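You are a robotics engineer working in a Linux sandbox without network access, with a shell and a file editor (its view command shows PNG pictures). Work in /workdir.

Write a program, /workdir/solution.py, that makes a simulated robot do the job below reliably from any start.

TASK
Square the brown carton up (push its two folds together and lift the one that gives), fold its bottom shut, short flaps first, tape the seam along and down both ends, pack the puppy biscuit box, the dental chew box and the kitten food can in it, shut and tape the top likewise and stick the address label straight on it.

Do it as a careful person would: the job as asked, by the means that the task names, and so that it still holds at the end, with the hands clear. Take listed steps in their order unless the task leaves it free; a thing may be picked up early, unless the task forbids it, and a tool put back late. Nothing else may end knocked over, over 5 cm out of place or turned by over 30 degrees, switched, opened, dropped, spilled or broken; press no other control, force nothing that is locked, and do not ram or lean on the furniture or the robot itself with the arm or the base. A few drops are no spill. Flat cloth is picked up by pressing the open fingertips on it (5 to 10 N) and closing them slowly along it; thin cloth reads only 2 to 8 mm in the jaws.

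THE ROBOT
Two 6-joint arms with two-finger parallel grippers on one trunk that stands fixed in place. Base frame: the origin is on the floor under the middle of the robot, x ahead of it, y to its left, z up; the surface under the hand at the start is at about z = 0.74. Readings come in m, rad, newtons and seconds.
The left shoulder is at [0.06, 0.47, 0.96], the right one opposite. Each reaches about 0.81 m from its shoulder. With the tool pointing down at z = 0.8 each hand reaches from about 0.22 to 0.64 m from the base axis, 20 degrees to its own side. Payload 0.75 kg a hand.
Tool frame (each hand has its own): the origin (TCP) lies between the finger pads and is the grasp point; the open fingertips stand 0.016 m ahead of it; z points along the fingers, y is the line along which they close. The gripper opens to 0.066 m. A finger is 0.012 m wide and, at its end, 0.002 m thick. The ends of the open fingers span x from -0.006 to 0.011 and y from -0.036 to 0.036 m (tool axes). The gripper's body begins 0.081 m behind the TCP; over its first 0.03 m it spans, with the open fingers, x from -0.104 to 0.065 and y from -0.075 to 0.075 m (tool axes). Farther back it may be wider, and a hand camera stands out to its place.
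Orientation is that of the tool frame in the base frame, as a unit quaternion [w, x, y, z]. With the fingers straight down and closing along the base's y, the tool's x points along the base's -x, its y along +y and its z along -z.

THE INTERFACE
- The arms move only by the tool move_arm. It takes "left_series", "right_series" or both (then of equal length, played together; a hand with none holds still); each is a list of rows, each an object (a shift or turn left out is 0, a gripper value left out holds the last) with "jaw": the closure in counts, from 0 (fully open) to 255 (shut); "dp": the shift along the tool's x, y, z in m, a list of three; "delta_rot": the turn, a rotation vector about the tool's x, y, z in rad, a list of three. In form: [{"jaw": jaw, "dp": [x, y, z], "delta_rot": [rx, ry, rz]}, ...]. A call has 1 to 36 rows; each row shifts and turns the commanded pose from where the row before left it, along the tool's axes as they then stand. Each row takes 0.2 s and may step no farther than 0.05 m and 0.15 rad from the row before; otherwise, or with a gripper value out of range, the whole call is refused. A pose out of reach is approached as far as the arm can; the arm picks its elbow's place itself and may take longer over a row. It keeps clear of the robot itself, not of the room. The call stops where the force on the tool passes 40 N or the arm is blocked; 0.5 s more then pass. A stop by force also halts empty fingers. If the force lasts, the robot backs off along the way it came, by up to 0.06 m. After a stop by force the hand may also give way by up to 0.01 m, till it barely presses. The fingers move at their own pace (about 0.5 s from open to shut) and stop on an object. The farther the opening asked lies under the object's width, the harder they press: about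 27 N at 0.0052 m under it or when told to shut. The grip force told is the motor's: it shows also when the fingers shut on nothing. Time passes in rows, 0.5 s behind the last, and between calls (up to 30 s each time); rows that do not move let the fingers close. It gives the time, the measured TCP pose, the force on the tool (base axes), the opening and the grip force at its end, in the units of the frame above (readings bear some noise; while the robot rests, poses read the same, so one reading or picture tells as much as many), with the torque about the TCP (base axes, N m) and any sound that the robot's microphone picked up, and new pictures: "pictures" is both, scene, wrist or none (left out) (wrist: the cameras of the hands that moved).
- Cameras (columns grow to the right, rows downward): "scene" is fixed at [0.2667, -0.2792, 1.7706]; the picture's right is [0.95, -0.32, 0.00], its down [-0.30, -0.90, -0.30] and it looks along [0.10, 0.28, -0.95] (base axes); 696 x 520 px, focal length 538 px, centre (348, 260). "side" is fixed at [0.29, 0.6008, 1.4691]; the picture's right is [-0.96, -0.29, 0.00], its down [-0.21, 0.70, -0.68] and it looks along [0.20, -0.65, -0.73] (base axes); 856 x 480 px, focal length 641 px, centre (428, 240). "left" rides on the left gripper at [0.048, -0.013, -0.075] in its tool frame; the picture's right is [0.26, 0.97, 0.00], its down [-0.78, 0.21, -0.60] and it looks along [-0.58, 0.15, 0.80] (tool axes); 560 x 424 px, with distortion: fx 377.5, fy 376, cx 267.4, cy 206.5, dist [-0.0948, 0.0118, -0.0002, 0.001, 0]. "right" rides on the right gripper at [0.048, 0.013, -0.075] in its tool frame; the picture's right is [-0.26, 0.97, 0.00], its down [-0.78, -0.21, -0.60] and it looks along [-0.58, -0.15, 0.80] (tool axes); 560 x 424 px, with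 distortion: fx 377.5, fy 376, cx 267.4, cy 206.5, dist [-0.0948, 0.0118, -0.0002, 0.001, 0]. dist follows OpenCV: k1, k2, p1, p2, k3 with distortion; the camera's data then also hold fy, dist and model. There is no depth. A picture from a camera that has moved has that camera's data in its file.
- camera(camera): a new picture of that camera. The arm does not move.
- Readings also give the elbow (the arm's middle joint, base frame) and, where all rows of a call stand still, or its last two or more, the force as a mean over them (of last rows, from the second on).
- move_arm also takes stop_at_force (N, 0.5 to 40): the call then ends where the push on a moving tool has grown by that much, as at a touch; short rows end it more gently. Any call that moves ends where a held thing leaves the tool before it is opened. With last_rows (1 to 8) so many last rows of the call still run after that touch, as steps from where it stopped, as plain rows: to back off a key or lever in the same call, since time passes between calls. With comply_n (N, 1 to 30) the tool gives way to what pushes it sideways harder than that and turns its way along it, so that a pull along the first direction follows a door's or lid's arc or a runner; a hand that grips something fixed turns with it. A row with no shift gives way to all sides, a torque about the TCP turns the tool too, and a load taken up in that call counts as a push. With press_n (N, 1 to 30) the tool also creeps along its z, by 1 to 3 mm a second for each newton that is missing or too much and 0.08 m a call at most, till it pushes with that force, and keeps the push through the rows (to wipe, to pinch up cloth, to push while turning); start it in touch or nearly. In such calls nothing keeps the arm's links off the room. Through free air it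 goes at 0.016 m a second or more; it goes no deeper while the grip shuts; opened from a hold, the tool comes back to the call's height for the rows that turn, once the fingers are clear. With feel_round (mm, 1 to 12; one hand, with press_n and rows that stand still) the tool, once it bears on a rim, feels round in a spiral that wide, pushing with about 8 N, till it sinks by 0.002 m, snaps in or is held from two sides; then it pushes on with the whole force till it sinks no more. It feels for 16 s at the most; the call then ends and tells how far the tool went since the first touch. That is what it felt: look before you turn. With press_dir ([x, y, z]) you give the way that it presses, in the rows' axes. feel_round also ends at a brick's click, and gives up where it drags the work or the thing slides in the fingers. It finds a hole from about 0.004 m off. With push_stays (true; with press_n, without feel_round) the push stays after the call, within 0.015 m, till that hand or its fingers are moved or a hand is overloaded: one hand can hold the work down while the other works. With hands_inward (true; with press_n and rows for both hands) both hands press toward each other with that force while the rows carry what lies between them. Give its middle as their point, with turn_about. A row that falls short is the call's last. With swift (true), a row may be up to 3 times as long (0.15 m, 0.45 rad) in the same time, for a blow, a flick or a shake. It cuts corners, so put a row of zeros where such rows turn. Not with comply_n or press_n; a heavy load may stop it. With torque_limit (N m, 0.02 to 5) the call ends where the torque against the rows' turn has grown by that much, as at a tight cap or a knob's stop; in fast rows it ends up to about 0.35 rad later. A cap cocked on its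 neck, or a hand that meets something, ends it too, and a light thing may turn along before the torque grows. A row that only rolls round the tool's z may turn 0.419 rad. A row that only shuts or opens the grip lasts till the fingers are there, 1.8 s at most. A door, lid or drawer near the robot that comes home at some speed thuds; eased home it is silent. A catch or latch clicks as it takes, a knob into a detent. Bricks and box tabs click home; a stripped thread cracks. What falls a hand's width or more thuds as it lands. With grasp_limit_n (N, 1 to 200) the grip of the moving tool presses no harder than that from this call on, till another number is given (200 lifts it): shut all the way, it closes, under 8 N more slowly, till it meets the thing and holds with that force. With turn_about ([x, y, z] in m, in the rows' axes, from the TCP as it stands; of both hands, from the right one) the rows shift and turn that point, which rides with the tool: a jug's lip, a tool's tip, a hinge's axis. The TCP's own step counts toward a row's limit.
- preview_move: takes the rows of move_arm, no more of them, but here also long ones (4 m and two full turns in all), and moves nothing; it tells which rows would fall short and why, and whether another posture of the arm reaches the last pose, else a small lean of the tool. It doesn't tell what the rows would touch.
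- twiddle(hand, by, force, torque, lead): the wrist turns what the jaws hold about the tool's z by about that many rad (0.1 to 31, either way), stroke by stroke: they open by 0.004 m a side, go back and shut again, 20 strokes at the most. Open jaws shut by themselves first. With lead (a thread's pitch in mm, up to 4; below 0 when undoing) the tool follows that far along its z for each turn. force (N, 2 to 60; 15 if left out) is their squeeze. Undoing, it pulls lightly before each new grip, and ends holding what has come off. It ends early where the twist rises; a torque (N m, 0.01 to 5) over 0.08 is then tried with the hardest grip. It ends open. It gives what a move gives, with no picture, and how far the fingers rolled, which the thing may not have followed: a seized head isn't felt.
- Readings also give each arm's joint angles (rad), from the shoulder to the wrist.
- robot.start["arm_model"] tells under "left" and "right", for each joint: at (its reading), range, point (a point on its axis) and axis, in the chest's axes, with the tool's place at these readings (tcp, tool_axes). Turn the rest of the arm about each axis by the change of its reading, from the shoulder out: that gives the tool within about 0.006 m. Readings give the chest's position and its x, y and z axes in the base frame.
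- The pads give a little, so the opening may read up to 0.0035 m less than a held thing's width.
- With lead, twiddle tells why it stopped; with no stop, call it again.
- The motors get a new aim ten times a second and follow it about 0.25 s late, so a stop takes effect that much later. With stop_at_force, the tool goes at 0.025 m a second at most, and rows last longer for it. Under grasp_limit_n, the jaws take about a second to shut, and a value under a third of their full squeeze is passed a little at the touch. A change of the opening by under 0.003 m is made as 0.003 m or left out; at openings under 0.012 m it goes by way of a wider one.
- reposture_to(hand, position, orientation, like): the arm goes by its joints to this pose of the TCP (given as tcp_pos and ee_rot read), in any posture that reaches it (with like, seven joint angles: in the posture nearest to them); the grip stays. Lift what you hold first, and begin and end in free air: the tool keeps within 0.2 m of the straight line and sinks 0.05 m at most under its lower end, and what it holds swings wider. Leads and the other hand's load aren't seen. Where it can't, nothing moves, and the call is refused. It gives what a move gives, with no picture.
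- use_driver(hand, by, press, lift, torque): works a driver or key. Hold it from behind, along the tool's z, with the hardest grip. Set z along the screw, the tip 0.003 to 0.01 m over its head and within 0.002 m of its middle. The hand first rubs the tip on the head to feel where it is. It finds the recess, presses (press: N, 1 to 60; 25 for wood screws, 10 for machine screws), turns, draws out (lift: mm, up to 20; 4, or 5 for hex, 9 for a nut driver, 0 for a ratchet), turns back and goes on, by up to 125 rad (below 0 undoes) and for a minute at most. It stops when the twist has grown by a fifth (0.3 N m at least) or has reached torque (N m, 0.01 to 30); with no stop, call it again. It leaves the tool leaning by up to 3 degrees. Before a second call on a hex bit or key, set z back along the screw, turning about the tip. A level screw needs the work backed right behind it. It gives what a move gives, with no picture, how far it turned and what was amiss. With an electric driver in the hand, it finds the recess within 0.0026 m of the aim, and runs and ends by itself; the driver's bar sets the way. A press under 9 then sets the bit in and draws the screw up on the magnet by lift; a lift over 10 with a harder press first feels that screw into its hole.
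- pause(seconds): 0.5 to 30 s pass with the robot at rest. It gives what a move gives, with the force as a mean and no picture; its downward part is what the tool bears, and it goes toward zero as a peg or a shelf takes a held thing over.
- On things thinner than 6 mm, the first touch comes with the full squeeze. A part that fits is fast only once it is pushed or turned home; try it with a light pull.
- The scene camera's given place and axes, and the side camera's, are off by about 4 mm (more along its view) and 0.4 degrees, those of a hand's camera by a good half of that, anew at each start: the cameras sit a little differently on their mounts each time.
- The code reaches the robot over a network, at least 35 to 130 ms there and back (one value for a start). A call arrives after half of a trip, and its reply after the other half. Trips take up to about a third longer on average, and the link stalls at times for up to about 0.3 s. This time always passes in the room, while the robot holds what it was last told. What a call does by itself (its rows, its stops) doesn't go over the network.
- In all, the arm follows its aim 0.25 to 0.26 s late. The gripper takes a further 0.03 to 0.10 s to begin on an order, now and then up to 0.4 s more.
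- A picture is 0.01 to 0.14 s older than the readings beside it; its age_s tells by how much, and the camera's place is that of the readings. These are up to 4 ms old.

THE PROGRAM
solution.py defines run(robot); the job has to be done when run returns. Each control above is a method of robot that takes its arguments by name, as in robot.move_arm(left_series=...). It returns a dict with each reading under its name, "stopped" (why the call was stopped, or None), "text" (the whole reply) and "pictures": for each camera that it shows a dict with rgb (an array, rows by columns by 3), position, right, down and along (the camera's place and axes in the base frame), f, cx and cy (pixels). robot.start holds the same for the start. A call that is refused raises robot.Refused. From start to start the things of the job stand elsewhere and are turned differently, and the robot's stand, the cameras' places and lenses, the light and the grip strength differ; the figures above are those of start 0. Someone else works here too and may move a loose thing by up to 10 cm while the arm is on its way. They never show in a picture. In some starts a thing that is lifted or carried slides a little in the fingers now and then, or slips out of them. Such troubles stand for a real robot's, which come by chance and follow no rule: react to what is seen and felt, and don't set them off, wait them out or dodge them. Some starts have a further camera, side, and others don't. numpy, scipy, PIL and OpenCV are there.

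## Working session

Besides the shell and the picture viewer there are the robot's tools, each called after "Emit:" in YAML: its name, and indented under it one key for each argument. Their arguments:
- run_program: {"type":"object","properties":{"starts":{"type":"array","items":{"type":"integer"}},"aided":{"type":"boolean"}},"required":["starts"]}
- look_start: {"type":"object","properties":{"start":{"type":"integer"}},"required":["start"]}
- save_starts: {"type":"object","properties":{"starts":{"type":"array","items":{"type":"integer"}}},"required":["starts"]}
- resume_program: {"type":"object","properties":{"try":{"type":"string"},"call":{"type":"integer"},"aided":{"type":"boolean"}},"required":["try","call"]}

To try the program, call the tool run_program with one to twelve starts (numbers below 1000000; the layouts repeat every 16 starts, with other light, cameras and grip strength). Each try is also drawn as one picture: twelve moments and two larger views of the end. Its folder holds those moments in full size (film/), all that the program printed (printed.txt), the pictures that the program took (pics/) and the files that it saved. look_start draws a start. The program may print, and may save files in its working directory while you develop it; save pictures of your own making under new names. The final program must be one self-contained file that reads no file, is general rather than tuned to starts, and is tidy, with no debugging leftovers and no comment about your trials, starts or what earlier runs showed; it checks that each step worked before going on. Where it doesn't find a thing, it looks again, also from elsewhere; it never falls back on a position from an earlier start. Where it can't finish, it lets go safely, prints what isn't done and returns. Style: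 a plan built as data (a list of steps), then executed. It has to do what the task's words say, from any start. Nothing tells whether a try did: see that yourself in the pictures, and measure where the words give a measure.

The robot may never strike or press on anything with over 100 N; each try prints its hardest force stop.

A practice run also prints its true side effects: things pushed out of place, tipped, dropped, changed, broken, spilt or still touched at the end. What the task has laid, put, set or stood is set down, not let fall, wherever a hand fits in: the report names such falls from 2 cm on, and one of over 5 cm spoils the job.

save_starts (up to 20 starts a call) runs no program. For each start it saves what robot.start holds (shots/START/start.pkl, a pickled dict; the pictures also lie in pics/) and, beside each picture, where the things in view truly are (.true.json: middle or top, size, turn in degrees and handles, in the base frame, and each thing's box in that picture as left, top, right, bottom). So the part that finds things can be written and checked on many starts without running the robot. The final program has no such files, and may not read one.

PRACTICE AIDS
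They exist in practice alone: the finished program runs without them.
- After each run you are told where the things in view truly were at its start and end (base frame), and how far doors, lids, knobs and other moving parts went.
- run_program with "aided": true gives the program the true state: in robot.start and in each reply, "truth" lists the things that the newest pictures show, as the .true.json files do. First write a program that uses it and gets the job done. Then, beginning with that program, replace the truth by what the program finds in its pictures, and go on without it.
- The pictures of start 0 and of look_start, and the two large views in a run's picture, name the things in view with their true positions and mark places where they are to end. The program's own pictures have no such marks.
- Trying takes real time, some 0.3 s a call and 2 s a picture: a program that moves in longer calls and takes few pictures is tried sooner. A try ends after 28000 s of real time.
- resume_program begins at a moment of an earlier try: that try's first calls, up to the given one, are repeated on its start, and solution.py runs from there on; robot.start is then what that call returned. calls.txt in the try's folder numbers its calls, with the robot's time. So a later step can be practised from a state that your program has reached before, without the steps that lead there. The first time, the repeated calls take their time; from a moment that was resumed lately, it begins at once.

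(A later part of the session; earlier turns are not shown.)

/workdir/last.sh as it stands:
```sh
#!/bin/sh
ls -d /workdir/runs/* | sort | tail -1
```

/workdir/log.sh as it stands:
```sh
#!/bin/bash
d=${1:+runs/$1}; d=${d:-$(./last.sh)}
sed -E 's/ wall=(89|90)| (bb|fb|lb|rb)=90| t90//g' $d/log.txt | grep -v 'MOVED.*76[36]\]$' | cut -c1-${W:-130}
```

```bash
cd /workdir; cat src/b_arm.py
```

```text
# ---------------------------------------------------------------- the arms

HANDS = ("left", "right")
SIDE = {"left": 1, "right": -1}
OTHER = {"left": "right", "right": "left"}
SHOULDER = {hand: vec(0.06, 0.47 * side, 0.96) for hand, side in SIDE.items()}
MIRROR = {"left": vec(-1, 1, 1, -1, 1, -1), "right": np.ones(6)}
UPPER, UPPER_BEND, FORE, HAND, TIP = 0.3059, 0.1974, 0.3, 0.1998, 0.016
LIMITS = np.array([[-3.05, 3.05], [-1.81, 1.22], [0.26, 3.1], [-3.05, 3.05], [0.08, 2.19], [-3.05, 3.05]])
OPEN, SHUT, FULL_GRIP = 0.066, 0.0, 200
STIFFNESS = vec(80, 225, 165, 65, 85, 28)
FRICTION = vec(4.2, 4.0, 4.0, 2.0, 1.8, 4.8) / 1000
FRICTION_PER_LOAD = vec(0, 0.48, 0.4, 0, 0, 0)
SAG = np.array([[0, 11, 0, 0, 0, 0], [0, 24, 19, 0, 0, 0], [0, 19, 9, 35, 24, 0]]) / 1000
STAND = [block((-0.4, 0.175), (-0.62, 0.62), (0.7, 0.835))] + [drum(0.06, 0.47 * side, 0.075, (0.8, 1.0))
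                                                                for side in SIDE.values()]
GRIPPER = {hand: [block((-0.035, 0.022), (-0.075, 0.075), (-0.098, -0.073)),
                  block((0.02, 0.063), (-0.013 * side - 0.014, -0.013 * side + 0.014), (-0.09, -0.068)),
                  block((-0.105, -0.04), (-0.027, 0.027), (-0.14, -0.097)),
                  block((-0.035, 0.032), (-0.032, 0.032), (-0.215, -0.098))] for hand, side in SIDE.items()}
GRIPPER_SKIN = {hand: skin(parts, 0.017) for hand, parts in GRIPPER.items()}
LINK = [block((-0.035, 0.035), (-0.035, 0.035), (0, FORE))]
LINK_SKIN = skin(LINK, 0.04)
FINGER_SKIN = np.array([(x * min(0.003 + 0.32 * back, 0.023), y * min(0.002 + 0.37 * back, 0.025), TIP - back)
                        for back in np.arange(0, 0.09, 0.008) for x in (-1, 1) for y in (0, 1)])


def tip(point, R):
    """The tool pose with axes R whose fingertips are at the point."""
    return pose(np.asarray(point, float) - TIP * R[:, 2], R)


def fingers(opening):
    one = FINGER_SKIN + opening / 2 * Y
    return np.vstack([one, one * vec(1, -1, 1)])


def forward(hand, q):
    """Tool pose, elbow and wrist for six joint angles (counted as on the right arm)."""
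    elbow = SHOULDER[hand] + UPPER * (rz(q[0]) @ ry(q[1] + UPPER_BEND))[:, 2]
    R = rz(q[0]) @ ry(q[1] + q[2])
    wrist = elbow + FORE * R[:, 2]
    R = R @ rz(q[3]) @ ry(q[4]) @ rz(q[5])
    return pose(wrist + HAND * R[:, 2], R), elbow, wrist


def solve(hand, T):
    """The joint angles for a tool pose, with the elbow up and the wrist bent forward, and how far they keep from
    their nearest limit: below 0 where the pose is out of reach."""
    w = T[:3, 3] - HAND * T[:3, 2] - SHOULDER[hand]
    far = math.hypot(*w)
    d = min(max(far, 0.05), UPPER + FORE - 0.0001)
    q0 = math.atan2(w[1], w[0])
    lean = math.atan2(math.hypot(w[0], w[1]), w[2]) - math.acos((UPPER ** 2 + d * d - FORE ** 2) / (2 * UPPER * d))
    q1 = lean - UPPER_BEND
    q2 = math.acos((d * d - UPPER ** 2 - FORE ** 2) / (2 * UPPER * FORE)) + UPPER_BEND
    M = (rz(q0) @ ry(q1 + q2)).T @ T[:3, :3]
    q = vec(q0, q1, q2, math.atan2(M[1, 2], M[0, 2]), math.acos(min(1, max(-1, M[2, 2]))),
            math.atan2(M[2, 1], -M[2, 0]))
    return q, min((q - LIMITS[:, 0]).min(), (LIMITS[:, 1] - q).min()) - 10 * abs(far - d)


def posture(hand, T):
    q, slack = solve(hand, T)
    if slack <= 0:
        raise Failure(f"the {hand} arm cannot reach {T[:3, 3].round(3)}")
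    return q


def links(hand, q):
    """The frames of the tool, the forearm and the upper arm."""
    T, elbow, wrist = forward(hand, q)
    level = rz(q[0])
    return T, pose(elbow, level @ ry(q[1] + q[2])), pose(SHOULDER[hand], level @ ry(q[1] + UPPER_BEND))


def arm_parts(hand, q, opening):
    T, fore, upper = links(hand, q)
    jaws = [block((-wide, wide), (-opening / 2 - wide, opening / 2 + wide), z)
            for wide, z in ((0.012, (-0.012, TIP)), (0.024, (-0.073, -0.012)))]
    return placed(T, GRIPPER[hand] + jaws) + placed(fore, LINK) + placed(upper, LINK)


def arm_skin(hand, q, opening):
    """Points on the fingers, and on the rest of the hand and the forearm."""
    T, fore, _ = links(hand, q)
    return apply(T, fingers(opening)), np.vstack([apply(T, GRIPPER_SKIN[hand]), apply(fore, LINK_SKIN)])


def levers(hand, q):
    """The tool pose, the points where weights act and a function that gives the joint torques of a force."""
    T, elbow, wrist = forward(hand, q)
    level, fore = rz(q[0])[:, 1], rz(q[0]) @ ry(q[1] + q[2])
    axes = np.array([Z, level, level, fore[:, 2], (fore @ rz(q[3]))[:, 1], T[:3, 2]])
    pivots = np.array([SHOULDER[hand], SHOULDER[hand], elbow, wrist, wrist, wrist])
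    return T, (elbow, wrist, T[:3, 3]), lambda point, force: (np.cross(axes, point - pivots)) @ force


def give(hand, q, load, push):
    """How far the joints must be commanded past where they are for the hand to push with a force."""
    T, _, torque = levers(hand, q)
    return torque(apply(T, load.touch), push) / STIFFNESS


class Load:
    """What a hand carries: a thing in whose frame the tool has the pose grip, and the point with which it touches."""

    def __init__(self, thing=None, grip=np.eye(4), share=1.0, touch=None):
        self.thing, self.grip = thing, grip
        self.parts = placed(inv(grip), thing.own) if thing else []
        self.skin = skin(self.parts, 0.02) if thing else np.zeros((0, 3))
        self.mass, self.centre = (share * thing.mass, apply(inv(grip), thing.centre)) if thing else (0.0, 0 * Z)
        self.touch = TIP * Z if touch is None else apply(inv(grip), touch)


class Arm:
    """One soft arm. It leads each wanted pose by the sag and the friction of its joints, and by the wanted push."""

    def __init__(self, hand, reading):
        self.hand, self.opening, self.load, self.anchored = hand, OPEN, Load(), False
        self.zero, self.flex, self.play, self.way = np.zeros((4, 6))
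        self.read(reading)
        self.sent = self.read_pose
        self.stay()

    def read(self, reading):
        h = self.hand
        w, x, y, z = reading[h + "_ee_rot"]
        self.read_pose = pose(reading[h + "_tcp_pos"], Rotation.from_quat([x, y, z, w]).as_matrix())
        self.joints = np.array(reading[h + "_joint angles"])[[0, 1, 3, 4, 5, 6]] * MIRROR[h]
        self.width = reading[h + "_width"]

    def weight_lag(self, q):
        T, points, torque = levers(self.hand, q)
        lag = sum(sag * torque(point, Z) for sag, point in zip(SAG, points))
        return lag + torque(apply(T, self.load.centre), 9.81 * self.load.mass * Z) / STIFFNESS

    def error(self, lag):
        """How far the joints truly stand from their readings."""
        return self.zero - self.flex * lag - self.play * np.tanh(lag / 0.0005)

    @property
    def true_joints(self):
        return self.joints + self.error(self.weight_lag(self.joints))

    @property
    def pose(self):
        return forward(self.hand, self.true_joints)[0]

    @property
    def miss(self):
        """How far the point that touches stands from its goal."""
        return apply(self.pose, self.load.touch) - apply(self.goal, self.load.touch)

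    def stay(self):
        """Want the pose that the arm has now."""
        self.q, self.goal, self.push, self.offset = self.true_joints, self.pose, np.zeros(3), np.zeros(3)

    def feel(self, steering=0.7):
        """From now on allow for where the surface truly is along the push, and steer against the miss across it."""
        way = self.push / max(np.linalg.norm(self.push), 1e-9)
        steered = self.offset - steering * self.miss
        self.offset = np.clip(steered + way * (way @ (self.miss - steered)), -0.015, 0.015)

    def skin(self, q):
        return np.vstack([*arm_skin(self.hand, q, self.opening), apply(forward(self.hand, q)[0], self.load.skin)])

    def parts(self, q):
        return arm_parts(self.hand, q, self.opening) + placed(forward(self.hand, q)[0], self.load.parts)

    def lead(self, q, way, push):
        """The pose to command so that the joints come to q and the hand pushes as wanted."""
        lag = self.weight_lag(q)
        friction = way * (FRICTION + FRICTION_PER_LOAD * np.abs(lag))
        return forward(self.hand, q - self.error(lag) + lag + friction + give(self.hand, q, self.load, push))[0]

    def follow(self, stations):
        """The commanded poses and openings along a list of (pose, push, opening), and the state that they end in."""
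        commands, q, way = [], self.q, self.way
        for T, push, opening in stations:
            last, wanted = q, shifted(T, self.offset)
            if max(gap(forward(self.hand, q)[0], wanted)) > 1e-6:
                q = posture(self.hand, wanted)
            if np.abs(q - last).max() > 1.5:
                raise Failure(f"the {self.hand} wrist would have to swing round")
            way = np.clip(way + (q - last) / 0.002, -1, 1)
            commands.append((self.lead(q, way, push), opening))
        return commands, (T, q, way, push)


def route(arm, goal, obstacles, margin=0.03):
    """Joint angles at the corners of a way to the goal posture that keeps clear of the obstacles."""
    solid, random = Solid(obstacles), np.random.default_rng(0)
    ends = np.minimum(solid.distances(arm.skin(arm.q)), solid.distances(arm.skin(goal)))
    needed = np.minimum(margin, ends - 0.002 - 0.15 * np.abs(ends))

    def free(q):
        ahead = UPPER * math.sin(q[1] + UPPER_BEND) + FORE * math.sin(q[1] + q[2])
        return ahead > 0.03 and q[1] + q[2] > 1.1 and (solid.distances(arm.skin(q)) >= needed).all()

    def clear(a, b):
        steps = np.linspace(0, 1, int(np.abs(b - a).max() / 0.05) + 2)[1:-1]
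        return all(free(a + s * (b - a)) for s in random.permutation(steps))

    if clear(arm.q, goal):
        return [arm.q, goal]
    trees = [[arm.q]], [[goal]]
    for attempt in range(1500):
        wish = arm.q + random.random(6) * (goal - arm.q) + random.normal(size=6) * (0.2 + attempt / 1000)
        wish = np.clip(wish, LIMITS[:, 0] + 0.1, LIMITS[:, 1] - 0.1)
        grown, other = trees[attempt % 2], trees[1 - attempt % 2]
        near = min(grown, key=lambda way: np.abs(way[-1] - wish).sum())
        new = near[-1] + (wish - near[-1]) * min(1, 0.7 / np.abs(wish - near[-1]).max())
        if not (free(new) and clear(near[-1], new)):
            continue
        grown.append(near + [new])
        near = min(other, key=lambda way: np.abs(way[-1] - new).sum())
        if clear(new, near[-1]):
            corners = (grown[-1] + near[::-1])[::-1 if attempt % 2 else 1]
            way = corners[:1]
            while len(corners) > 1:
                reach = next(k for k in range(len(corners) - 1, 0, -1) if k == 1 or clear(corners[0], corners[k]))
                corners = corners[reach:]
                way.append(corners[0])
            return way
    raise Failure(f"the {arm.hand} arm finds no free way")


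def paced(hand, corners, pace):
    """Joint angles, one set for each row, along the corners of a way."""
    rows = []
    for a, b in zip(corners, corners[1:]):
        fine = np.linspace(a, b, int(np.abs(b - a).max() / 0.02) + 2)
        poses = [forward(hand, q)[0] for q in fine]
        gaps = np.array([gap(A, B) for A, B in zip(poses, poses[1:])]) / vec(0.042, 0.13)
        length = np.append(0, np.cumsum(np.maximum(gaps.max(1), np.abs(fine[1] - fine[0]).max() / 0.2))) / pace
        marks = np.linspace(0, length[-1], math.ceil(length[-1] + 1e-9) + 1)[1:]
        rows += [a + s * (b - a) for s in np.interp(marks, length, np.linspace(0, 1, len(fine)))] + [b]
    return rows[:-1]


def path_from(start, poses):
    """The poses of a way; they are given as one pose, as a list of poses or as a shift."""
    if not isinstance(poses, np.ndarray):
        return [start, *poses]
    return [start, poses if poses.ndim == 2 else shifted(start, poses)]


def lay_out(stations, left=(), right=(), push=None, jaws=None, speed=0.025, turn=0.1, dwell=0):
    """Add a leg to the hands' stations, one for each row.

    The hands go together through their poses, at a speed and a turn per row, and then rest for some rows.
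    push gives a hand the force (N) that it is to exert from now on, jaws its opening (m).
    """
    paths = {hand: path_from(stations[hand][-1][0], poses) for hand, poses in zip(HANDS, (left, right))}
    count = max(2, *map(len, paths.values())) + dwell
    paths = {hand: path + path[-1:] * (count - len(path)) for hand, path in paths.items()}
    pushes = {hand: (way[-1][1], np.asarray((push or {}).get(hand, way[-1][1]), float))
              for hand, way in stations.items()}
    openings = {hand: (jaws or {}).get(hand, way[-1][2]) for hand, way in stations.items()}
    for k in range(count - 1):
        rows = max(max(d / speed, a / turn) for d, a in [gap(path[k], path[k + 1]) for path in paths.values()])
        if k == 0:
            rows = max(rows, *(np.linalg.norm(b - a) / 3 for a, b in pushes.values()))
        rows = max(1, math.ceil(rows - 1e-4))
        for s, (hand, (a, b)) in itertools.product(np.arange(1, rows + 1) / rows, pushes.items()):
            stations[hand].append((between(paths[hand][k], paths[hand][k + 1], s), b if k else a + s * (b - a),
                                   openings[hand]))


class Robot:
    """Both arms. Each call has rows for both, since an idle hand would let its push go."""

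    def __init__(self, link):
        self.link, self.heard, self.grip_limit = link, "", FULL_GRIP
        self.arm = {hand: Arm(hand, link.start) for hand in HANDS}
        self.left, self.right = self.arm["left"], self.arm["right"]

    def call(self, control, **arguments):
        try:
            reading = getattr(self.link, control)(**arguments)
        except self.link.Refused as refusal:
            raise Failure(f"the robot refused a move ({refusal})") from refusal
        for arm in self.arm.values():
            arm.read(reading)
        self.heard += reading["text"]
        return reading

    def move(self, *legs, may_stop=False):
        """Carry out legs (see lay_out) in one sweep. Returns whether they ran to their end."""
        stations = {hand: [(arm.goal, arm.push, arm.opening)] for hand, arm in self.arm.items()}
        for leg in legs:
            lay_out(stations, **leg)
        commands, ends = zip(*(self.arm[hand].follow(stations[hand][1:]) for hand in HANDS))
        stopped = self.play(commands)
        for (hand, arm), end in zip(self.arm.items(), ends):
            if not stopped:
                arm.goal, arm.q, arm.way, arm.push = end
                continue
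            arm.sent, arm.anchored = arm.read_pose, False
            if any(hand in leg or hand in leg.get("push", ()) for leg in legs):
                arm.stay()
        if stopped and not may_stop:
            raise Failure(f"a move was stopped ({stopped})")
        return not stopped

    def play(self, commands):
        """Send both hands' commanded poses and openings as rows. Returns why they were stopped, or None."""
        rows = [[(arm.sent, arm.opening) for arm in self.arm.values()]]
        for row in zip(*commands):
            pairs = [(A, B, opening) for (A, _), (B, opening) in zip(rows[-1], row)]
            pieces = math.ceil(max(max(d / 0.049, a / 0.148, 1) for d, a in [gap(A, B) for A, B, _ in pairs]))
            rows += [[(between(A, B, (k + 1) / pieces), opening) for A, B, opening in pairs] for k in range(pieces)]
        for first in range(0, len(rows) - 1, 36):
            series = {}
            for arm, own in zip(self.arm.values(), zip(*rows[first:first + 37])):
                steps = [(inv(A) @ B, opening) for (A, _), (B, opening) in zip(own, own[1:])]
                series[arm.hand + "_series"] = [
                    {"jaw": round(255 * (1 - opening / OPEN)), "dp": D[:3, 3].round(7).tolist(),
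                     "delta_rot": rotvec(D[:3, :3]).round(7).tolist()} for D, opening in steps]
                arm.sent, arm.opening = own[-1]
            reading = self.call("move_arm", grasp_limit_n=self.grip_limit, **series)
            if reading["stopped"] or "approached as far" in reading["text"]:
                return reading["stopped"] or "out of reach"
        return None

    def anchor(self, hand):
        """In free air: go to the goal by the joints, after which the commanded pose is known exactly."""
        arm = self.arm[hand]
        arm.push, arm.anchored = np.zeros(3), True
        arm.sent = arm.lead(arm.q, arm.way, arm.push)
        x, y, z, w = Rotation.from_matrix(arm.sent[:3, :3]).as_quat().tolist()
        self.call("reposture_to", hand=hand, position=arm.sent[:3, 3].tolist(), orientation=[w, x, y, z],
                  like=np.insert(arm.q * MIRROR[hand], 2, 0.0).tolist())

    def travel(self, obstacles, goals, jaws=None):
        """Take hands through free air to their goals, round the obstacles and each other."""
        ends, rows = {hand: posture(hand, T) for hand, T in goals.items()}, {}
        order = sorted(ends, key=lambda hand: -self.apart({hand: ends[hand]}))
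        for hand in order:
            arm, other = self.arm[hand], self.arm[OTHER[hand]]
            arm.offset, arm.opening = np.zeros(3), (jaws or {}).get(hand, arm.opening)
            beside = other.parts(ends[other.hand] if other.hand in rows else other.q)
            rows[hand] = paced(hand, route(arm, ends[hand], obstacles + beside), 0.5 if arm.load.parts else 1)
        together = all(self.apart({hand: way[min(k, len(way) - 1)] for hand, way in rows.items()}) > 0.04
                       for k in range(max(map(len, rows.values()))))
        for hands in [order] if together else [[hand] for hand in order]:
            self.move(dict({hand: [forward(hand, q)[0] for q in rows[hand]] for hand in hands}, speed=1, turn=1))
        for hand in order:
            arm = self.arm[hand]
            if (not arm.anchored or np.linalg.norm(arm.miss) > 0.015) and not self.arm[OTHER[hand]].push.any():
                self.anchor(hand)

    def apart(self, joints):
        """The room between the arms, with some of them at other joint angles."""
        left, right = (joints.get(hand, self.arm[hand].q) for hand in HANDS)
        return Solid(self.right.parts(right)).distances(self.left.skin(left)).min()
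```

```bash
cd /workdir; W=170 ./log.sh 124_start3 | sed -n 80,140p
```

```text
STEP 5 tape the bottom [130] t=325.8
  plan holding_shut 0.0 
   .[132] l[272,-118,1002] m[-2,-3,2] F[1,-8,0] w66 C[335,-228,876] y-18 wall=88 bb=51 fb=52 lb=88 rb=88  
   .[133] l[272,-118,932] m[0,1,-3] F[-1,2,23] w65 C[335,-229,876] y-18 wall=88  
  see[137] brown carton q0.77/1 [357,-149] [-19,90,90,90,90,90] err[-7,-2,1] -1.2 | C[335,-229,876] y-18 wall=88 
  plan taking_the_gun 0.0 swivel:5
  see[139] tape gun q0.75/1 [362,-557] -1 err[-17,1] -1.7 z0.769 t0
   .[140] r[428,-557,788] m[1,0,1] F[1,0,2] w46 C[335,-229,876] y-18 wall=88  
   .[141] r[428,-557,748] m[-2,-1,0] F[-3,1,5] w46 C[335,-229,876] y-18 wall=88  
   .[142] r[428,-557,748] m[0,-1,0] F[-2,1,3] w22 C[335,-229,876] y-18 wall=88  
   .[143] r[428,-557,758] m[0,-1,1] F[2,-1,-6] w22 C[335,-229,876] y-18 wall=88  
   .[144] r[428,-557,788] m[0,-2,2] F[3,-2,-6] w22 C[335,-229,876] y-18 wall=88  
   g[145] goal[190,-370,-81] m[3,-1,2] true[370,-328,-96] off[-1,0,0] p0 F[0,0,-5] w22 lm[0,0,-3] 
  plan taping 0.0 
  grip[151] [50,0,14] 42.3 err handle[-8,-3,27] centre[-6,-12,27]
  plan taping 0.0 
   g[153] goal[145,-8,-55] m[3,-1,-1] true[142,20,-74] off[0,0,0] p0 F[0,2,-2] w22 lm[0,0,-3] 
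   g[154] goal[145,-8,-55] m[2,0,4] true[142,19,-68] off[-2,0,1] p0 F[5,4,-4] w22 lm[0,0,-3] 
   g[155] goal[133,-7,-55] m[-6,2,3] true[142,22,-76] off[-2,0,1] p6 F[10,5,-3] w24 lm[0,1,-3] 
   g[156] goal[133,-7,-55] m[-8,3,4] true[142,21,-75] off[-2,0,1] p7 F[10,5,-4] w24 lm[0,1,-3] 
   g[157] goal[133,-7,-55] m[-13,3,5] true[142,20,-76] off[-2,0,1] p8 F[8,2,-5] w24 lm[0,1,-3] 
   g[158] goal[133,-7,-55] m[-14,4,5] true[142,21,-76] off[-2,0,1] p10 F[12,3,-4] w24 lm[0,1,-3] 
   g[159] goal[133,-7,-55] m[-14,4,5] true[143,21,-76] off[-2,0,1] p11 F[14,5,-3] w24 lm[0,1,-3] 
   g[160] goal[133,-7,-55] m[-14,4,4] true[143,21,-76] off[-2,0,1] p11 F[14,3,-4] w24 lm[0,1,-3] 
   g[161] goal[133,-7,-32] m[-14,4,5] true[142,21,-54] off[-2,0,1] p11 F[7,0,-7] w24 lm[0,1,-3] rip
   g[162] goal[133,-7,-32] m[-15,4,6] true[143,20,-53] off[-2,0,1] p11 F[7,0,-7] w24 lm[0,1,-3] 
   g[163] goal[134,-7,-11] m[-15,6,8] true[142,22,-29] off[-2,0,1] p11 F[4,-3,-7] w24 lm[0,1,-3] rip
   g[164] goal[104,-7,22] m[3,6,17] true[106,12,10] off[-2,0,1] p0 F[3,2,2] w22 lm[0,0,-2] rip
   g[165] goal[104,-7,22] m[4,5,17] true[105,12,11] off[-4,-3,-11] p0 F[1,2,6] w22 lm[0,0,-2] 
   g[166] goal[102,-7,12] m[3,13,27] true[105,14,11] off[-4,-3,-11] p7 F[1,2,19] w22 lm[0,0,-2] 
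   g[167] goal[102,-7,12] m[-2,14,25] true[105,16,11] off[-4,-3,-11] p8 F[-1,2,19] w22 lm[1,0,-3] 
   g[168] goal[102,-7,12] m[-1,14,25] true[105,16,11] off[-4,-3,-11] p9 F[0,3,21] w22 lm[1,0,-3] 
   g[169] goal[102,-7,12] m[-2,14,25] true[104,16,11] off[-4,-3,-11] p11 F[0,2,20] w22 lm[1,0,-3] 
   g[170] goal[66,-5,12] m[10,4,18] true[98,2,10] off[-4,-3,-11] p7 F[3,1,13] w24 lm[1,0,-3] rip, rip
   g[171] goal[26,-4,12] m[-10,-8,17] true[44,-11,11] off[-11,-7,15] p7 F[3,2,3] w24 lm[1,0,-3] 
   g[172] goal[-19,-3,12] m[-2,-5,16] true[9,-11,11] off[-5,-1,15] p7 F[2,3,4] w24 lm[1,0,-3] 
   g[173] goal[-19,-7,12] m[0,4,16] true[8,-11,11] off[-3,2,15] p7 F[0,-3,3] w24 lm[0,-1,0] 
   g[175] goal[-19,-3,12] m[0,5,16] true[8,-9,11] off[-3,2,15] p7 F[0,-2,2] w24 lm[-4,-2,-1] 
   g[176] goal[-58,-1,12] m[-2,-3,12] true[-29,-15,11] off[-3,2,15] p7 F[0,1,2] w24 lm[-5,-3,-1] snap
   g[177] goal[-98,-1,12] m[-1,-1,2] true[-64,-12,12] off[-2,5,12] p7 F[1,0,0] w24 lm[-5,-3,-1] 
   g[179] goal[-151,0,-7] m[-1,6,0] true[-152,9,-17] off[-1,5,2] p0 F[2,-3,-2] w22 lm[-5,-2,-1] rip
   g[180] goal[-151,0,-7] m[-1,3,4] true[-151,8,-13] off[0,1,1] p0 F[-3,4,-5] w22 lm[-5,-2,-1] 
   g[181] goal[-140,-1,-8] m[9,-3,4] true[-130,1,-14] off[0,1,1] p6 F[-6,2,-6] w22 lm[-5,-2,-1] rip
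   g[182] goal[-140,-1,-8] m[9,-3,5] true[-130,1,-14] off[0,1,1] p6 F[-7,3,-6] w22 lm[-5,-2,0] 
   g[183] goal[-140,-1,-23] m[10,-3,6] true[-131,0,-30] off[0,1,1] p6 F[-3,-1,-2] w22 lm[-5,-2,0] rip
   g[184] goal[-140,-1,-23] m[10,-2,5] true[-130,0,-29] off[0,1,1] p6 F[-4,0,-3] w22 lm[-5,-2,0] 
   g[185] goal[-140,-1,-38] m[10,-2,6] true[-129,2,-44] off[0,1,1] p6 F[-3,0,-2] w22 lm[-5,-2,0] 
   g[186] goal[-140,-1,-38] m[10,-2,4] true[-130,0,-47] off[0,1,1] p8 F[-5,0,-3] w22 lm[-5,-2,0] rip
   g[188] goal[-247,-4,35] m[-2,2,7] true[-237,-12,29] off[0,1,1] p0 F[1,-1,-6] w22 lm[-1,-3,3] snap
  plan laying_the_gun_down 0.0 swivel:5
   .[192] r[608,-574,818] m[-3,-1,-2] F[1,1,-2] w22 C[334,-224,876] y-18 wall=88  
   .[193] r[428,-557,760] m[-2,-1,-1] F[-3,0,1] w22 C[334,-224,876] y-18 wall=88  
   .[194] r[428,-557,748] m[-2,0,0] F[-3,1,6] w22 C[334,-224,876] y-18 wall=88  
   .[195] r[428,-557,748] m[-2,0,-1] F[-2,0,4] w46 C[334,-224,876] y-18 wall=88  
   .[196] r[428,-557,878] m[-1,1,-1] F[0,0,-1] w66 C[334,-224,876] y-18 wall=88  
  see[197] tape gun q0.76/1 [368,-558] 3 err[-17,1] -2.1 z0.769 t0
  see[202] brown carton q0.73/1 [355,-143] [-19,90,90,90,90,90] err[-8,-1,1] -1.0 | C[334,-224,876] y-18 wall=88 
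  CHECK FAILED
  plan holding_shut 0.0 
   .[204] l[270,-114,1002] m[0,-3,2] F[1,-8,1] w66 C[334,-224,876] y-18 wall=88  
   .[205] l[270,-114,932] m[-4,-1,-3] F[-2,0,23] w66 C[333,-228,876] y-18 wall=88 ft=4  
```

```bash
cd /workdir; cat src/c_eyes.py src/d_things.py
```

```text
# ---------------------------------------------------------------- the cameras

# Bounds of log(red / green), log(green / blue) and log(brightness), each against the picture's greys.
COLOURS = {"card": ((0.10, 0.60), (0.17, 1.20), (-1.8, 9)), "orange": ((0.28, 1.20), (0.33, 9), (-1.5, 9)),
           "red": ((0.62, 9), (-0.3, 0.45), (-2, 9)), "green": ((-9, -0.22), (-9, 9), (-2, 9)),
           "purple": ((-0.1, 9), (-9, -0.18), (-2, 9)), "white": ((-0.13, 0.13), (-0.15, 0.17), (0.2, 9)),
           "grey": ((-0.10, 0.10), (-0.12, 0.14), (-0.6, 0.3)), "dark": ((-0.2, 0.12), (-0.3, 0.15), (-9, -0.3)),
           "any": ((-9, 9), (-9, 9), (-9, 9))}


class View:
    """A picture with its camera: T is the camera's pose (right, down, along) in the base frame."""

    def __init__(self, camera, data):
        self.camera, self.rgb = camera, np.ascontiguousarray(data["rgb"], np.uint8)
        u, _, vt = np.linalg.svd(np.column_stack([data["right"], data["down"], data["along"]]))
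        self.T = self.read_pose = pose(data["position"], u @ vt)
        self.f, self.c = vec(data["f"], data.get("fy", data["f"])), vec(data["cx"], data["cy"])
        self.dist = np.asarray(data.get("dist", np.zeros(5)), float)
        self.clear = np.ones(self.rgb.shape[:2], np.uint8)
        self.joints, self.lag, self.maps = None, None, {}

    def project(self, pts):
        q = (pts - self.T[:3, 3]) @ self.T[:3, :3]
        n = q[..., :2] / np.maximum(q[..., 2:], 1e-3)
        r2 = np.minimum(n[..., :1] ** 2 + n[..., 1:] ** 2, 2.0)
        return n * (1 + self.dist[0] * r2 + self.dist[1] * r2 * r2) * self.f + self.c

    def rays(self, px):
        """Unit rays through pixels, in the camera's axes."""
        n = bent = (px - self.c) / self.f
        for _ in range(6):
            r2 = (n * n).sum(-1, keepdims=True)
            n = bent / (1 + self.dist[0] * r2 + self.dist[1] * r2 * r2)
        return unit(np.concatenate([n, np.ones_like(n[..., :1])], -1))

    def hide(self, pts, rim):
        """Mark where a convex piece of the robot blocks the picture, with a rim of some pixels."""
        pts = pts[(pts - self.T[:3, 3]) @ self.T[:3, 2] > 0.01]
        if len(pts) > 2:
            hull = cv2.convexHull(self.project(pts).astype(np.int32))
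            cv2.fillConvexPoly(self.clear, hull, 0)
            cv2.polylines(self.clear, [hull], True, 0, 2 * rim)

    def shows(self, colour, px):
        """How well a table of pixels shows a colour, or one of several joined by +, from 0 to 1."""
        if colour not in self.maps:
            r, g, b = np.log(cv2.blur(self.rgb, (3, 3)) + np.float32(8)).transpose(2, 0, 1)
            tones = np.stack([r - g, g - b, np.maximum(r, g)])
            some = tones[:, ::4, ::4][:, (self.clear[::4, ::4] > 0) & (g[::4, ::4] > math.log(70))]
            some = some[:, (np.abs(some[0]) < 0.12) & (np.abs(some[1] - 0.04) < 0.15)]
            tones -= (np.median(some, axis=1) if some.shape[1] > 200 else vec(0, 0.04, 5))[:, None, None]
            inside = [np.minimum.reduce([np.minimum(tone - low, high - tone) for tone, (low, high) in
                                         zip(tones, COLOURS[name])]) for name in colour.split("+")]
            self.maps[colour] = (255 * np.clip(0.5 + np.max(inside, axis=0) / 0.08, 0, 1)).astype(np.uint8)
        return sample(self.maps[colour], px) / np.float32(255)


def sample(image, px):
    """An image's values at a table of pixels; 0 outside it."""
    return cv2.remap(image, np.ascontiguousarray(px, np.float32), None, cv2.INTER_LINEAR)


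class Eyes:
    """The cameras, and how they and the arms' joints truly stand against their readings."""

    def __init__(self, robot):
        self.robot = robot
        start = {camera: View(camera, data) for camera, data in robot.link.start["pictures"].items()}
        self.fixed = [camera for camera in start if camera not in HANDS]
        self.mount = {hand: inv(robot.arm[hand].read_pose) @ start[hand].T for hand in HANDS}
        self.trim = {camera: np.eye(4) for camera in start}

    def shoot(self, camera):
        view = View(camera, self.robot.link.camera(camera=camera)["pictures"][camera])
        if camera in HANDS:
            arm = self.robot.arm[camera]
            view.joints, view.lag = arm.joints, arm.weight_lag(arm.joints)
        view.T = self.place(view)
        for hand, arm in self.robot.arm.items():
            if hand != camera:
                for part in arm_parts(hand, arm.true_joints, arm.width):
                    view.hide(skin([part], 0.05), 5)
            elif arm.width > OPEN - 0.003:
                for finger in np.split(fingers(arm.width), 2):
                    view.hide(apply(arm.pose, np.vstack([finger, finger + 0.004 * X])), 12)
            else:
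                view.clear[round(view.project(apply(arm.pose, TIP * Z))[1]) - 12:] = 0
        return view

    def place(self, view):
        """Where the camera truly was for a picture."""
        T = view.read_pose @ self.trim[view.camera]
        if view.camera not in HANDS:
            return T
        error = self.robot.arm[view.camera].error(view.lag)
        return forward(view.camera, view.joints + error)[0] @ inv(forward(view.camera, view.joints)[0]) @ T

    def poses(self, hand, eye, target):
        """Tool poses, one for each roll, that show the target in the part of the picture above the fingers."""
        ahead = aim(target - eye, x=vec(0.01, -1, 0.02))
        return [pose(eye, ahead @ rz(roll) @ rx(rad(-11))) @ inv(self.mount[hand])
                for roll in rad(np.arange(0, 360, 15))]

    def calibrate(self, views):
        """Adjust the cameras' mounts and the joints so that the pictures agree. Returns the points that they show."""
        track, seen_in, rays = tracks(views)
        spread = np.concatenate([np.repeat([0.002, 0.004] if camera in HANDS else [0.005, 0.007], 3)
                                 for camera in self.trim] + [np.repeat([0.04, 0.6, 0.006], 6)] * 2)

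        def misses(p, weight):
            for camera, twist in zip(self.trim, p.reshape(-1, 6)):
                self.trim[camera] = pose(twist[:3], rot(twist[3:]))
            for arm, values in zip(self.robot.arm.values(), p[-36:].reshape(2, 3, 6)):
                arm.zero, arm.flex, arm.play = values
            T = np.array([self.place(view) for view in views])[seen_in]
            way, eye = np.einsum("nij,nj->ni", T[:, :3, :3], rays), T[:, :3, 3]
            across = (np.eye(3) - way[:, :, None] * way[:, None, :]) * weight[:, None, None]
            firsts = np.flatnonzero(np.diff(track, prepend=-1))
            points = np.linalg.solve(np.add.reduceat(across, firsts) + 1e-9 * np.eye(3),
                                     np.add.reduceat(across @ eye[..., None], firsts))[..., 0]
            local = np.einsum("nji,nj->ni", T[:, :3, :3], points[track] - eye)
            return 400 * np.cross(unit(local), rays)[:, :2], points, np.linalg.norm(local, axis=1)

        p, weight = np.zeros(len(spread)), np.ones(len(track))
        for scale in (30, 20, 12, 8, 5, 3, 2, 1.5, 1, 1):
            miss, _, depth = misses(p, weight)
            trust = 1 / (1 + (miss ** 2).sum(1) / scale ** 2)
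            weight = (trust / np.maximum(depth, 0.1)) ** 2
            r = np.array([np.append(misses(q, weight)[0] * trust[:, None] * 2 / scale, q / spread)
                          for q in np.vstack([p, p + 1e-5 * np.eye(len(p))])])
            J = (r[1:] - r[0]) / 1e-5
            p = p - np.linalg.solve(J @ J.T, J @ r[0])
        miss, points, _ = misses(p, weight)
        agreed = np.linalg.norm(miss, axis=1) < 1.5
        if agreed.sum() < 400:
            raise Failure("the pictures do not agree well enough to calibrate the arms")
        for view in views:
            view.T = self.place(view)
        for arm in self.robot.arm.values():
            arm.stay()
        return points[np.bincount(track, agreed) >= 3]


def tracks(views):
    """Features that several views show: for each sighting the feature's number, the view's number and the ray."""
    sift, features = cv2.SIFT_create(1200, contrastThreshold=0.02), []
    for view in views:
        marks, looks = sift.detectAndCompute(cv2.cvtColor(view.rgb, cv2.COLOR_RGB2GRAY), view.clear)
        if len(marks) < 10:
            raise Failure("a camera shows nothing")
        features.append((view.rays(np.array([mark.pt for mark in marks])), np.sqrt(looks / looks.sum(1)[:, None])))
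    parent = {}

    def root(sighting):
        while parent.setdefault(sighting, sighting) != sighting:
            sighting = parent[sighting]
        return sighting

    for (i, (rays_i, looks_i)), (j, (rays_j, looks_j)) in itertools.combinations(enumerate(features), 2):
        like = looks_i @ looks_j.T
        own, best = np.arange(len(like)), like.argmax(1)
        first, mutual = like[own, best], like.argmax(0)[best] == own
        like[own, best] = 0
        own = own[mutual & (1 - first < 0.64 * (1 - like.max(1)))]
        if len(own) < 12:
            continue
        flat = [rays[:, :2] / rays[:, 2:] for rays in (rays_i[own], rays_j[best[own]])]
        fitting = cv2.findEssentialMat(*flat, np.eye(3), cv2.RANSAC, 0.999, 1 / 400)[1]
        if fitting is not None and fitting.sum() >= 12:
            for k in own[fitting.ravel() > 0]:
                parent[root((i, k))] = root((j, best[k]))
    groups = {}
    for sighting in list(parent):
        groups.setdefault(root(sighting), []).append(sighting)
    groups = [group for group in groups.values() if len({i for i, _ in group}) == len(group)]
    if len(groups) < 100:
        raise Failure("the pictures have too little in common to calibrate the arms")
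    sightings = [(n, i, features[i][0][k]) for n, group in enumerate(groups) for i, k in group]
    return (np.array(column) for column in zip(*sightings))


# ---------------------------------------------------------------- the things and how they are found

LONG, WIDE, HIGH, FLAP, BOARD = 0.24, 0.17, 0.101, 0.086, 0.004
SHORT_HINGE, LONG_HINGE = 0.047, 0.051
TAPE_WIDTH, TAPE_TAIL = 0.048, 0.055
ROLLER, ROLLER_RADIUS = vec(0.238, -0.031, 0.029), 0.0125
LABEL_LENGTH, LABEL_WIDTH, FEEDER_HEIGHT = 0.114, 0.076, 0.075
CHANCE, FINEST = 0.2, 0.0007
CORNERS = np.array(list(itertools.product((-1, 1), repeat=3)) * 2)
OCTAGONS = np.array([(math.cos(a), math.sin(a), z) for a in np.arange(8) * math.pi / 4 for z in (-1, 1)])


class Thing:
    """A rigid thing that stands at the state x, y, yaw. It looks the same after each period of yaw."""

    def __init__(self, name, parts, period, sure=0.45, mass=0.1, centre=(0, 0, 0.02)):
        self.name, self.own, self.period, self.sure, self.mass, self.centre = name, parts, period, sure, mass, centre
        self.state, self.lift, self.spread = None, 0.0, vec(0.008, 0.008, 0.1 if period else 0)
        self.doubts = []

    def shape(self, state):
        return placed(shifted(spot(*state[:3]), self.lift * Z), self.own)

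    def variants(self, state):
        """Other states worth a try, too far off to be reached by small changes."""
        return []

    @property
    def parts(self):
        return [] if self.state is None else self.shape(self.state)

    @property
    def frame(self):
        return spot(*self.state[:3])

    def move_to(self, T):
        self.state[:3] = T[0, 3], T[1, 3], math.atan2(T[1, 0], T[0, 0])

    def doubt(self):
        """Before its state is changed: till it is seen again, it may also have stayed as it is."""
        doubts, self.doubts = self.doubts, []
        self.doubts = [copy.deepcopy(self)] + doubts


class Good(Thing):
    """A box or a can that is to be packed at the slot (x, y) of the carton."""

    def __init__(self, name, size, colour, slot):
        (x, y, z), self.size, self.slot = vec(*size) / 2, vec(*size), slot
        if x == y:
            super().__init__(name, [drum(0, 0, x, (0, 1.3 * z), colour), drum(0, 0, x, (1.3 * z, 2 * z))], 0, 0.6)
        else:
            super().__init__(name, [block((-x, x), (-y, y), (0, 2 * z), colour)], math.pi)


class Carton(Thing):
    """The state is x, y, yaw, the angle between its walls and the angles of the upper flaps.

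    Walls and flaps are counted round from the +x end, so the even ones are the short ones.
    """

    def __init__(self):
        super().__init__("brown carton", None, 2 * math.pi)
        self.stance, self.loose = "lying", ()
        self.spread = vec(0.008, 0.008, 0.06, 0, 0, 0, 0, 0)

    @property
    def middle(self):
        """The height of the middle of the walls while it stands."""
        return LONG_HINGE + (FLAP if self.stance == "on flaps" else BOARD / 2)

    @property
    def top(self):
        """The height of its shut top."""
        return self.middle + LONG_HINGE + BOARD / 2

    def body(self, state):
        if self.stance != "lying":
            return shifted(spot(*state[:3]), self.middle * Z)
        return spot(*state[:3]) @ pose(R=rx(math.pi / 2)) @ pose(WIDE / 2 * rz(state[3])[:, 0] + BOARD * Y)

    def shape(self, state):
        a, b = LONG / 2 * X, WIDE / 2 * rz(state[3])[:, 0]
        lower, parts = math.pi / 2 if self.stance == "on bottom" else 0, []
        for k, (centre, along) in enumerate(((a, b), (b, -a), (-a, -b), (-b, a))):
            half = np.linalg.norm(along)
            wall = pose(centre, rz(math.atan2(along[1], along[0]))) @ pose(-BOARD / 2 * Y)
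            parts.append(Part(wall, vec(half, BOARD / 2, HIGH / 2), "card", False))
            for up, angle in ((1, state[4 + k]), (-1, lower)):
                hinge = wall @ pose(up * (LONG_HINGE if k % 2 else SHORT_HINGE) * Z, rx(-up * angle))
                parts.append(Part(hinge @ pose(up * FLAP / 2 * Z), vec(half - 0.003, BOARD / 2, FLAP / 2), "card", False))
        return placed(self.body(state), parts)

    def flap(self, k, angle=None):
        """The part that is an upper flap, as it stands or at an angle in degrees."""
        return self.shape(self.state if angle is None else np.where(np.arange(8) == 4 + k, rad(angle), self.state))[3 * k + 1]

    def expect(self, flaps=None, skew=None, loose=()):
        """Tell the angles (degrees) that it should have now, and for some of them the others that they may have."""
        if flaps is not None:
            self.state[4:] = rad(flaps)
        if skew is not None:
            self.state[3] = rad(skew)
        self.loose, self.spread[3:] = loose, 0
        for k, _ in loose:
            self.spread[k] = 0.06 if k == 3 else 0.12

    def at(self, x, y, yaw):
        """The same carton at another place."""
        other = copy.deepcopy(self)
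        other.state[:3] = x, y, yaw
        return other

    def variants(self, state):
        return [[np.where(np.arange(8) == k, rad(angle), state) for angle in angles] for k, angles in self.loose
                if angles]


def gun():
    return Thing("tape gun", placed(pose(0.029 * Z), [
        block((-0.055, 0.072), (-0.011, 0.011), (-0.014, 0.014), "red"),
        drum(0.132, 0.030, 0.054, (-0.024, 0.024), "orange"), drum(0.132, 0.030, 0.037, (-0.024, 0.026), "red"),
        drum(ROLLER[0], ROLLER[1], ROLLER_RADIUS, (-0.025, 0.025), "dark")]),
        2 * math.pi, mass=0.45, centre=(0.12, 0.02, 0.029))


def label():
    x, y = LABEL_LENGTH / 2, LABEL_WIDTH / 2
    return Thing("address label", [block((-x, x), (-y, y), (FEEDER_HEIGHT, FEEDER_HEIGHT + 0.0005), "white"),
                                   block((-0.033, 0.085), (-0.06, 0.06), (0, FEEDER_HEIGHT), "dark")], 2 * math.pi, 0.3)


def outline(solid, eye):
    """Points along the parts' edges: the part's number, and the point and the edge's direction in its frame."""
    step, found = np.clip(solid.half.max() / 12, 0.004, 0.009), []
    for k, half in enumerate(solid.half):
        edges = []
        if solid.round[k]:
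            angles = np.linspace(0, 2 * math.pi, math.ceil(2 * math.pi * half[0] / step), endpoint=False)
            ring = np.column_stack([np.cos(angles), np.sin(angles), 0 * angles])
            edges += [((ring + up * Z) * half, np.cross(Z, ring)) for up in (-1, 1)]
            x, y, _ = apply(inv(solid.T[k]), eye)
            flank = math.acos(min(1, half[0] / math.hypot(x, y)))
            lines = [(2, rz(math.atan2(y, x) + side * flank)[:, 0]) for side in (-1, 1)]
        else:
            lines = [(axis, np.roll(vec(0, u, v), axis)) for axis in range(3) for u in (-1, 1) for v in (-1, 1)]
        for axis, corner in lines:
            count, way = int(2 * half[axis] / step), np.eye(3)[axis]
            marks = (2 * np.arange(count)[:, None] + 1) / max(count, 1) - 1
            edges.append(((corner + marks * way) * half, np.tile(way, (count, 1))))
        points, ways = (np.vstack(column) for column in zip(*edges))
        found.append((np.full(len(points), k), points, ways))
    return (np.concatenate(column) for column in zip(*found))


def evidence(view, solids, others, reach):
    """For each edge point of solids[0] in sight: how much the picture looks like that edge at each step across it,
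    and by how many steps the edge moves across in the further solids. A step is a pixel, or more from close by."""
    solid, eye = solids[0], view.T[:3, 3]
    part, local, way = outline(solid, eye)
    points = np.einsum("nij,nj->ni", solid.T[part, :3, :3], local) + solid.T[part, :3, 3]
    px, far = view.project(points), np.linalg.norm(points - eye, axis=1)
    along = view.project(points + 0.001 * np.einsum("nij,nj->ni", solid.T[part, :3, :3], way)) - px
    keep = (sample(view.clear, px[None])[0] > 0) & ((points - eye) @ view.T[:3, 2] > 0.02)
    keep &= np.linalg.norm(along, axis=1) * far > 0.0003 * view.f[0]
    for blocker in [solid] + others:
        keep[keep] = blocker.entries(eye, unit(points[keep] - eye)).min(0) > far[keep] - 0.0006
    if keep.sum() < 4:
        return None
    grain = max(1, FINEST * view.f[0] / np.median(far[keep]))
    part, local, px, along = part[keep], local[keep], px[keep], grain * unit(along[keep])
    across = along @ np.array([[0, 1], [-1, 0]])
    moves = [((view.project(np.einsum("nij,nj->ni", s.T[part, :3, :3], local) + s.T[part, :3, 3]) - px) * across).sum(1)
             / grain ** 2 for s in solids]
    line = px[:, None] + np.arange(-reach - 3, reach + 4)[:, None] * across[:, None]
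    tone = np.log(sum(sample(view.rgb, line + shift * along[:, None]).astype(np.float32) for shift in (-1.5, 0, 1.5)) + 60)
    step = np.linalg.norm(tone[:, 4:-2] - tone[:, 2:-4], axis=2) + 1e-6
    peak = maximum_filter1d(step, 5)
    value = step ** 2 / (peak ** 2 + 0.1 ** 2)
    shown = {colour: view.shows(colour, line) for colour in set(solid.colour)}
    for side, window in ((-1, slice(0, -6)), (1, slice(6, None))):
        entries = solid.entries(eye, view.rays(px + 3 * side * across) @ view.T[:3, :3].T)
        beside = np.where(np.isfinite(entries.min(0)), solid.colour[entries.argmin(0)], "")
        for colour, shows in shown.items():
            inside, outside = beside == colour, (beside == "") & (solid.colour[part] == colour) & (colour != "any")
            value[inside] *= 0.2 + 0.8 * shows[inside, window]
            value[outside] *= 1 - 0.6 * shows[outside, window]
    clear = sample(view.clear, line) > 0
    value[~(clear[:, :-6] & clear[:, 6:])] = CHANCE
    return value, np.array(moves).T[:, 1:]


def agreement(shape, state, views, others):
    """By how much the pictures show a shape's edges better than chance, summed, and how well on average."""
    found = [evidence(view, [Solid(shape(state))], others, 2) for view in views]
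    values = np.concatenate([value.max(1) for value, _ in filter(None, found)] + [np.zeros(10)])
    return (values - 1.5 * CHANCE).sum(), values.mean()


def fit(shape, start, spread, views, others, levels=((1, 2.5), (0.4, 1.3), (0.15, 0.8))):
    """The state near the start at which the shape's edges lie best on those of the pictures."""
    state, free, random = start.copy(), np.flatnonzero(spread), np.random.default_rng(0)
    for width, blur in levels:
        solids = [Solid(shape(state + 0.02 * change)) for change in np.vstack([0 * spread, np.diag(spread)[free]])]
        reach = round(4 + 36 * width)
        found = list(filter(None, (evidence(view, solids, others, reach) for view in views)))
        if not found:
            break
        value, moves = (np.vstack(column) for column in zip(*found))
        value = gaussian_filter1d(value, blur, mode="nearest") * math.sqrt(blur) - CHANCE
        rows = np.tile(np.arange(len(value), dtype=np.float32), (120, 1))
        moves, best, gone = (moves / 0.02).astype(np.float32), np.zeros(len(free)), (state - start)[free] / spread[free]
        for size in width * np.geomspace(1.5, 0.08, 6 + 2 * len(free)):
            tries = best + size * random.normal(size=(120, len(free))) * (random.random((120, len(free))) < 0.5)
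            tries[0] = best
            score = cv2.remap(value, tries.astype(np.float32) @ moves.T + reach, rows, cv2.INTER_LINEAR).sum(1)
            best = tries[np.argmax(score - 0.5 * ((tries + gone) ** 2).sum(1))]
        state[free] += best * spread[free]
    return state


def showing(views, colour, points):
    """For each row of a table of points, the share of them that the pictures show in a colour."""
    shown, seen = np.zeros((2, len(points)))
    for view in views:
        px = view.project(points)
        clear = sample(view.clear, px) * ((points - view.T[:3, 3]) @ view.T[:3, 2] > 0.02)
        shown, seen = shown + (view.shows(colour, px) * clear).sum(1), seen + clear.sum(1)
    return shown / (seen + points.shape[1])


def coloured(parts):
    return [part for part in parts if part.colour not in ("any", "dark")]


def silhouetting(thing, views):
    """A function that tells for a state how much more the thing's silhouettes hold of its colours than of others."""
    colour = "+".join(sorted({part.colour for part in coloured(thing.shape(np.zeros(8)))}))
    tints = []
    for view in views:
        px = np.stack(np.meshgrid(*[np.arange(0, size, 4) for size in view.clear.shape[::-1]]), -1)
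        tint = view.shows(colour.replace("+white", ""), px) - 0.5
        if "+white" in colour:
            tint = 2 * np.maximum(tint, 0) + 0.3 * view.shows(colour, px) - 0.3
        tints.append(tint * sample(view.clear, px))

    def held(state):
        solid, total = Solid([part for part in thing.shape(state) if part.colour != "dark"]), 0
        corners = np.where(solid.round[:, None, None], OCTAGONS, CORNERS) * solid.half[:, None]
        corners = corners @ solid.T[:, :3, :3].transpose(0, 2, 1) + solid.T[:, None, :3, 3]
        for view, tint in zip(views, tints):
            mask, middle = np.zeros(tint.shape, np.uint8), corners.mean((0, 1)) - view.T[:3, 3]
            if middle @ view.T[:3, 2] > 0.03:
                for hull, own in zip((view.project(corners) / 4).round().astype(np.int32), solid.colour):
                    cv2.fillConvexPoly(mask, cv2.convexHull(hull), int(own != "any"))
                total += tint[mask > 0].sum() * np.linalg.norm(middle) / view.f[0]
        return total

    return held


def climb(score, state, spread, steps):
    """A better state by random steps that get smaller. Returns its score and the state."""
    random, best = np.random.default_rng(0), score(state)
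    for size in np.geomspace(1, 0.2, steps):
        other = state + size * spread * random.normal(size=len(state)) * (random.random(len(state)) < 0.6)
        best, state = max((best, state), (score(other), other), key=lambda pair: pair[0])
    return best, state


def likely_states(thing, state, views, reach, turn):
    """A few states within a reach and a turn of a state, at which the pictures show the thing's colours."""
    parts = coloured(placed(inv(spot(*state[:3])), thing.shape(state)))
    points = np.random.default_rng(0).permutation(skin(parts, 0.02))[:24]
    colour = "+".join(sorted({part.colour for part in parts})).replace("+white", "")
    places = np.array(list(itertools.product(*(np.arange(c - r, c + r, 0.012) for c, r in zip(state, reach)), [TABLE])))
    span = min(2 * turn, thing.period)
    yaws = state[2] + span * np.linspace(-0.5, 0.5, math.ceil(span / 0.4) + 1)
    scores = np.array([showing(views, colour, places[:, None] + points @ rz(yaw).T) for yaw in yaws])
    states = [state, *itertools.chain(*thing.variants(state))]
    for _ in range(12):
        k, n = np.unravel_index(scores.argmax(), scores.shape)
        states.append(np.concatenate([places[n, :2], [yaws[k]], state[3:]]))
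        scores[max(k - 1, 0):k + 2, np.linalg.norm(places - places[n], axis=1) < 0.045] = -1
    score, spread = silhouetting(thing, views), thing.spread * np.where(np.arange(len(state)) == 3, 5, 2.5)
    for steps, keep in ((30, 6), (100, 4)):
        found, states = sorted((climb(score, state, spread, steps) for state in states), key=lambda pair: -pair[0]), []
        for _, state in found:
            if len(states) < keep and all((np.abs(state - other) > 1.5 * spread).any() for other in states):
                states.append(state)
    return states


def best_views(views, parts, count=5):
    """The pictures that show the most of some parts."""
    points = skin(parts, 0.03)

    def shown(view):
        depth = (points - view.T[:3, 3]) @ view.T[:3, 2]
        return (sample(view.clear, view.project(points)[None])[0] * (depth > 0.02) / np.maximum(depth, 0.3)).sum()

    return sorted(views, key=shown, reverse=True)[:count]


def refine(thing, state, views, others):
    """The thing's best state near a state, how strongly the pictures speak for it and how well it fits."""
    views = best_views(views, thing.shape(state))
    if thing.variants(state):
        state = fit(thing.shape, state, thing.spread, views, others, ((1, 2.5), (0.3, 1.0)))
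        for k in range(len(thing.variants(state))):
            state = max([state] + thing.variants(state)[k], key=lambda s: agreement(thing.shape, s, views, others))
    state = fit(thing.shape, state, thing.spread, views, others)
    return (state, *agreement(thing.shape, state, views, others))


def search(thing, views, others, near, reach, turn):
    """As refine, for the thing's best state where it is believed to be, or else round there or round near."""
    found = [] if near is not None else [refine(thing, thing.state, views, others)]
    if not found or found[0][2] < thing.sure + 0.12:
        states = likely_states(thing, thing.state if near is None else near, views, reach, turn)
        found += [refine(thing, state, views, others) for state in states]
    return max(found, key=lambda result: result[1])


def locate(thing, views, others, near=None, reach=(0.12, 0.12), turn=0.6):
    """Find a thing in pictures and settle the doubts about it. Returns whether it was found."""
    others = [Solid(others)] if others else []
    found = [(guess, *search(guess, views, others, near, reach, turn)) for guess in [thing] + thing.doubts]
    guess, state, _, quality = max(found, key=lambda result: result[2])
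    if quality >= thing.sure:
        vars(thing).update(vars(guess), state=state, doubts=[])
    return quality >= thing.sure


def table_edge(views):
    """How far ahead the table's grey top begins, behind its wooden rim."""
    xs = np.arange(0.17, 0.34, 0.003)
    lines = np.array([[(x, y, TABLE) for y in np.linspace(-0.45, 0.3, 60)] for x in xs])
    return xs[np.argmax(showing(views, "grey", lines + 0.006 * X) * showing(views, "card", lines - 0.005 * X))]
```

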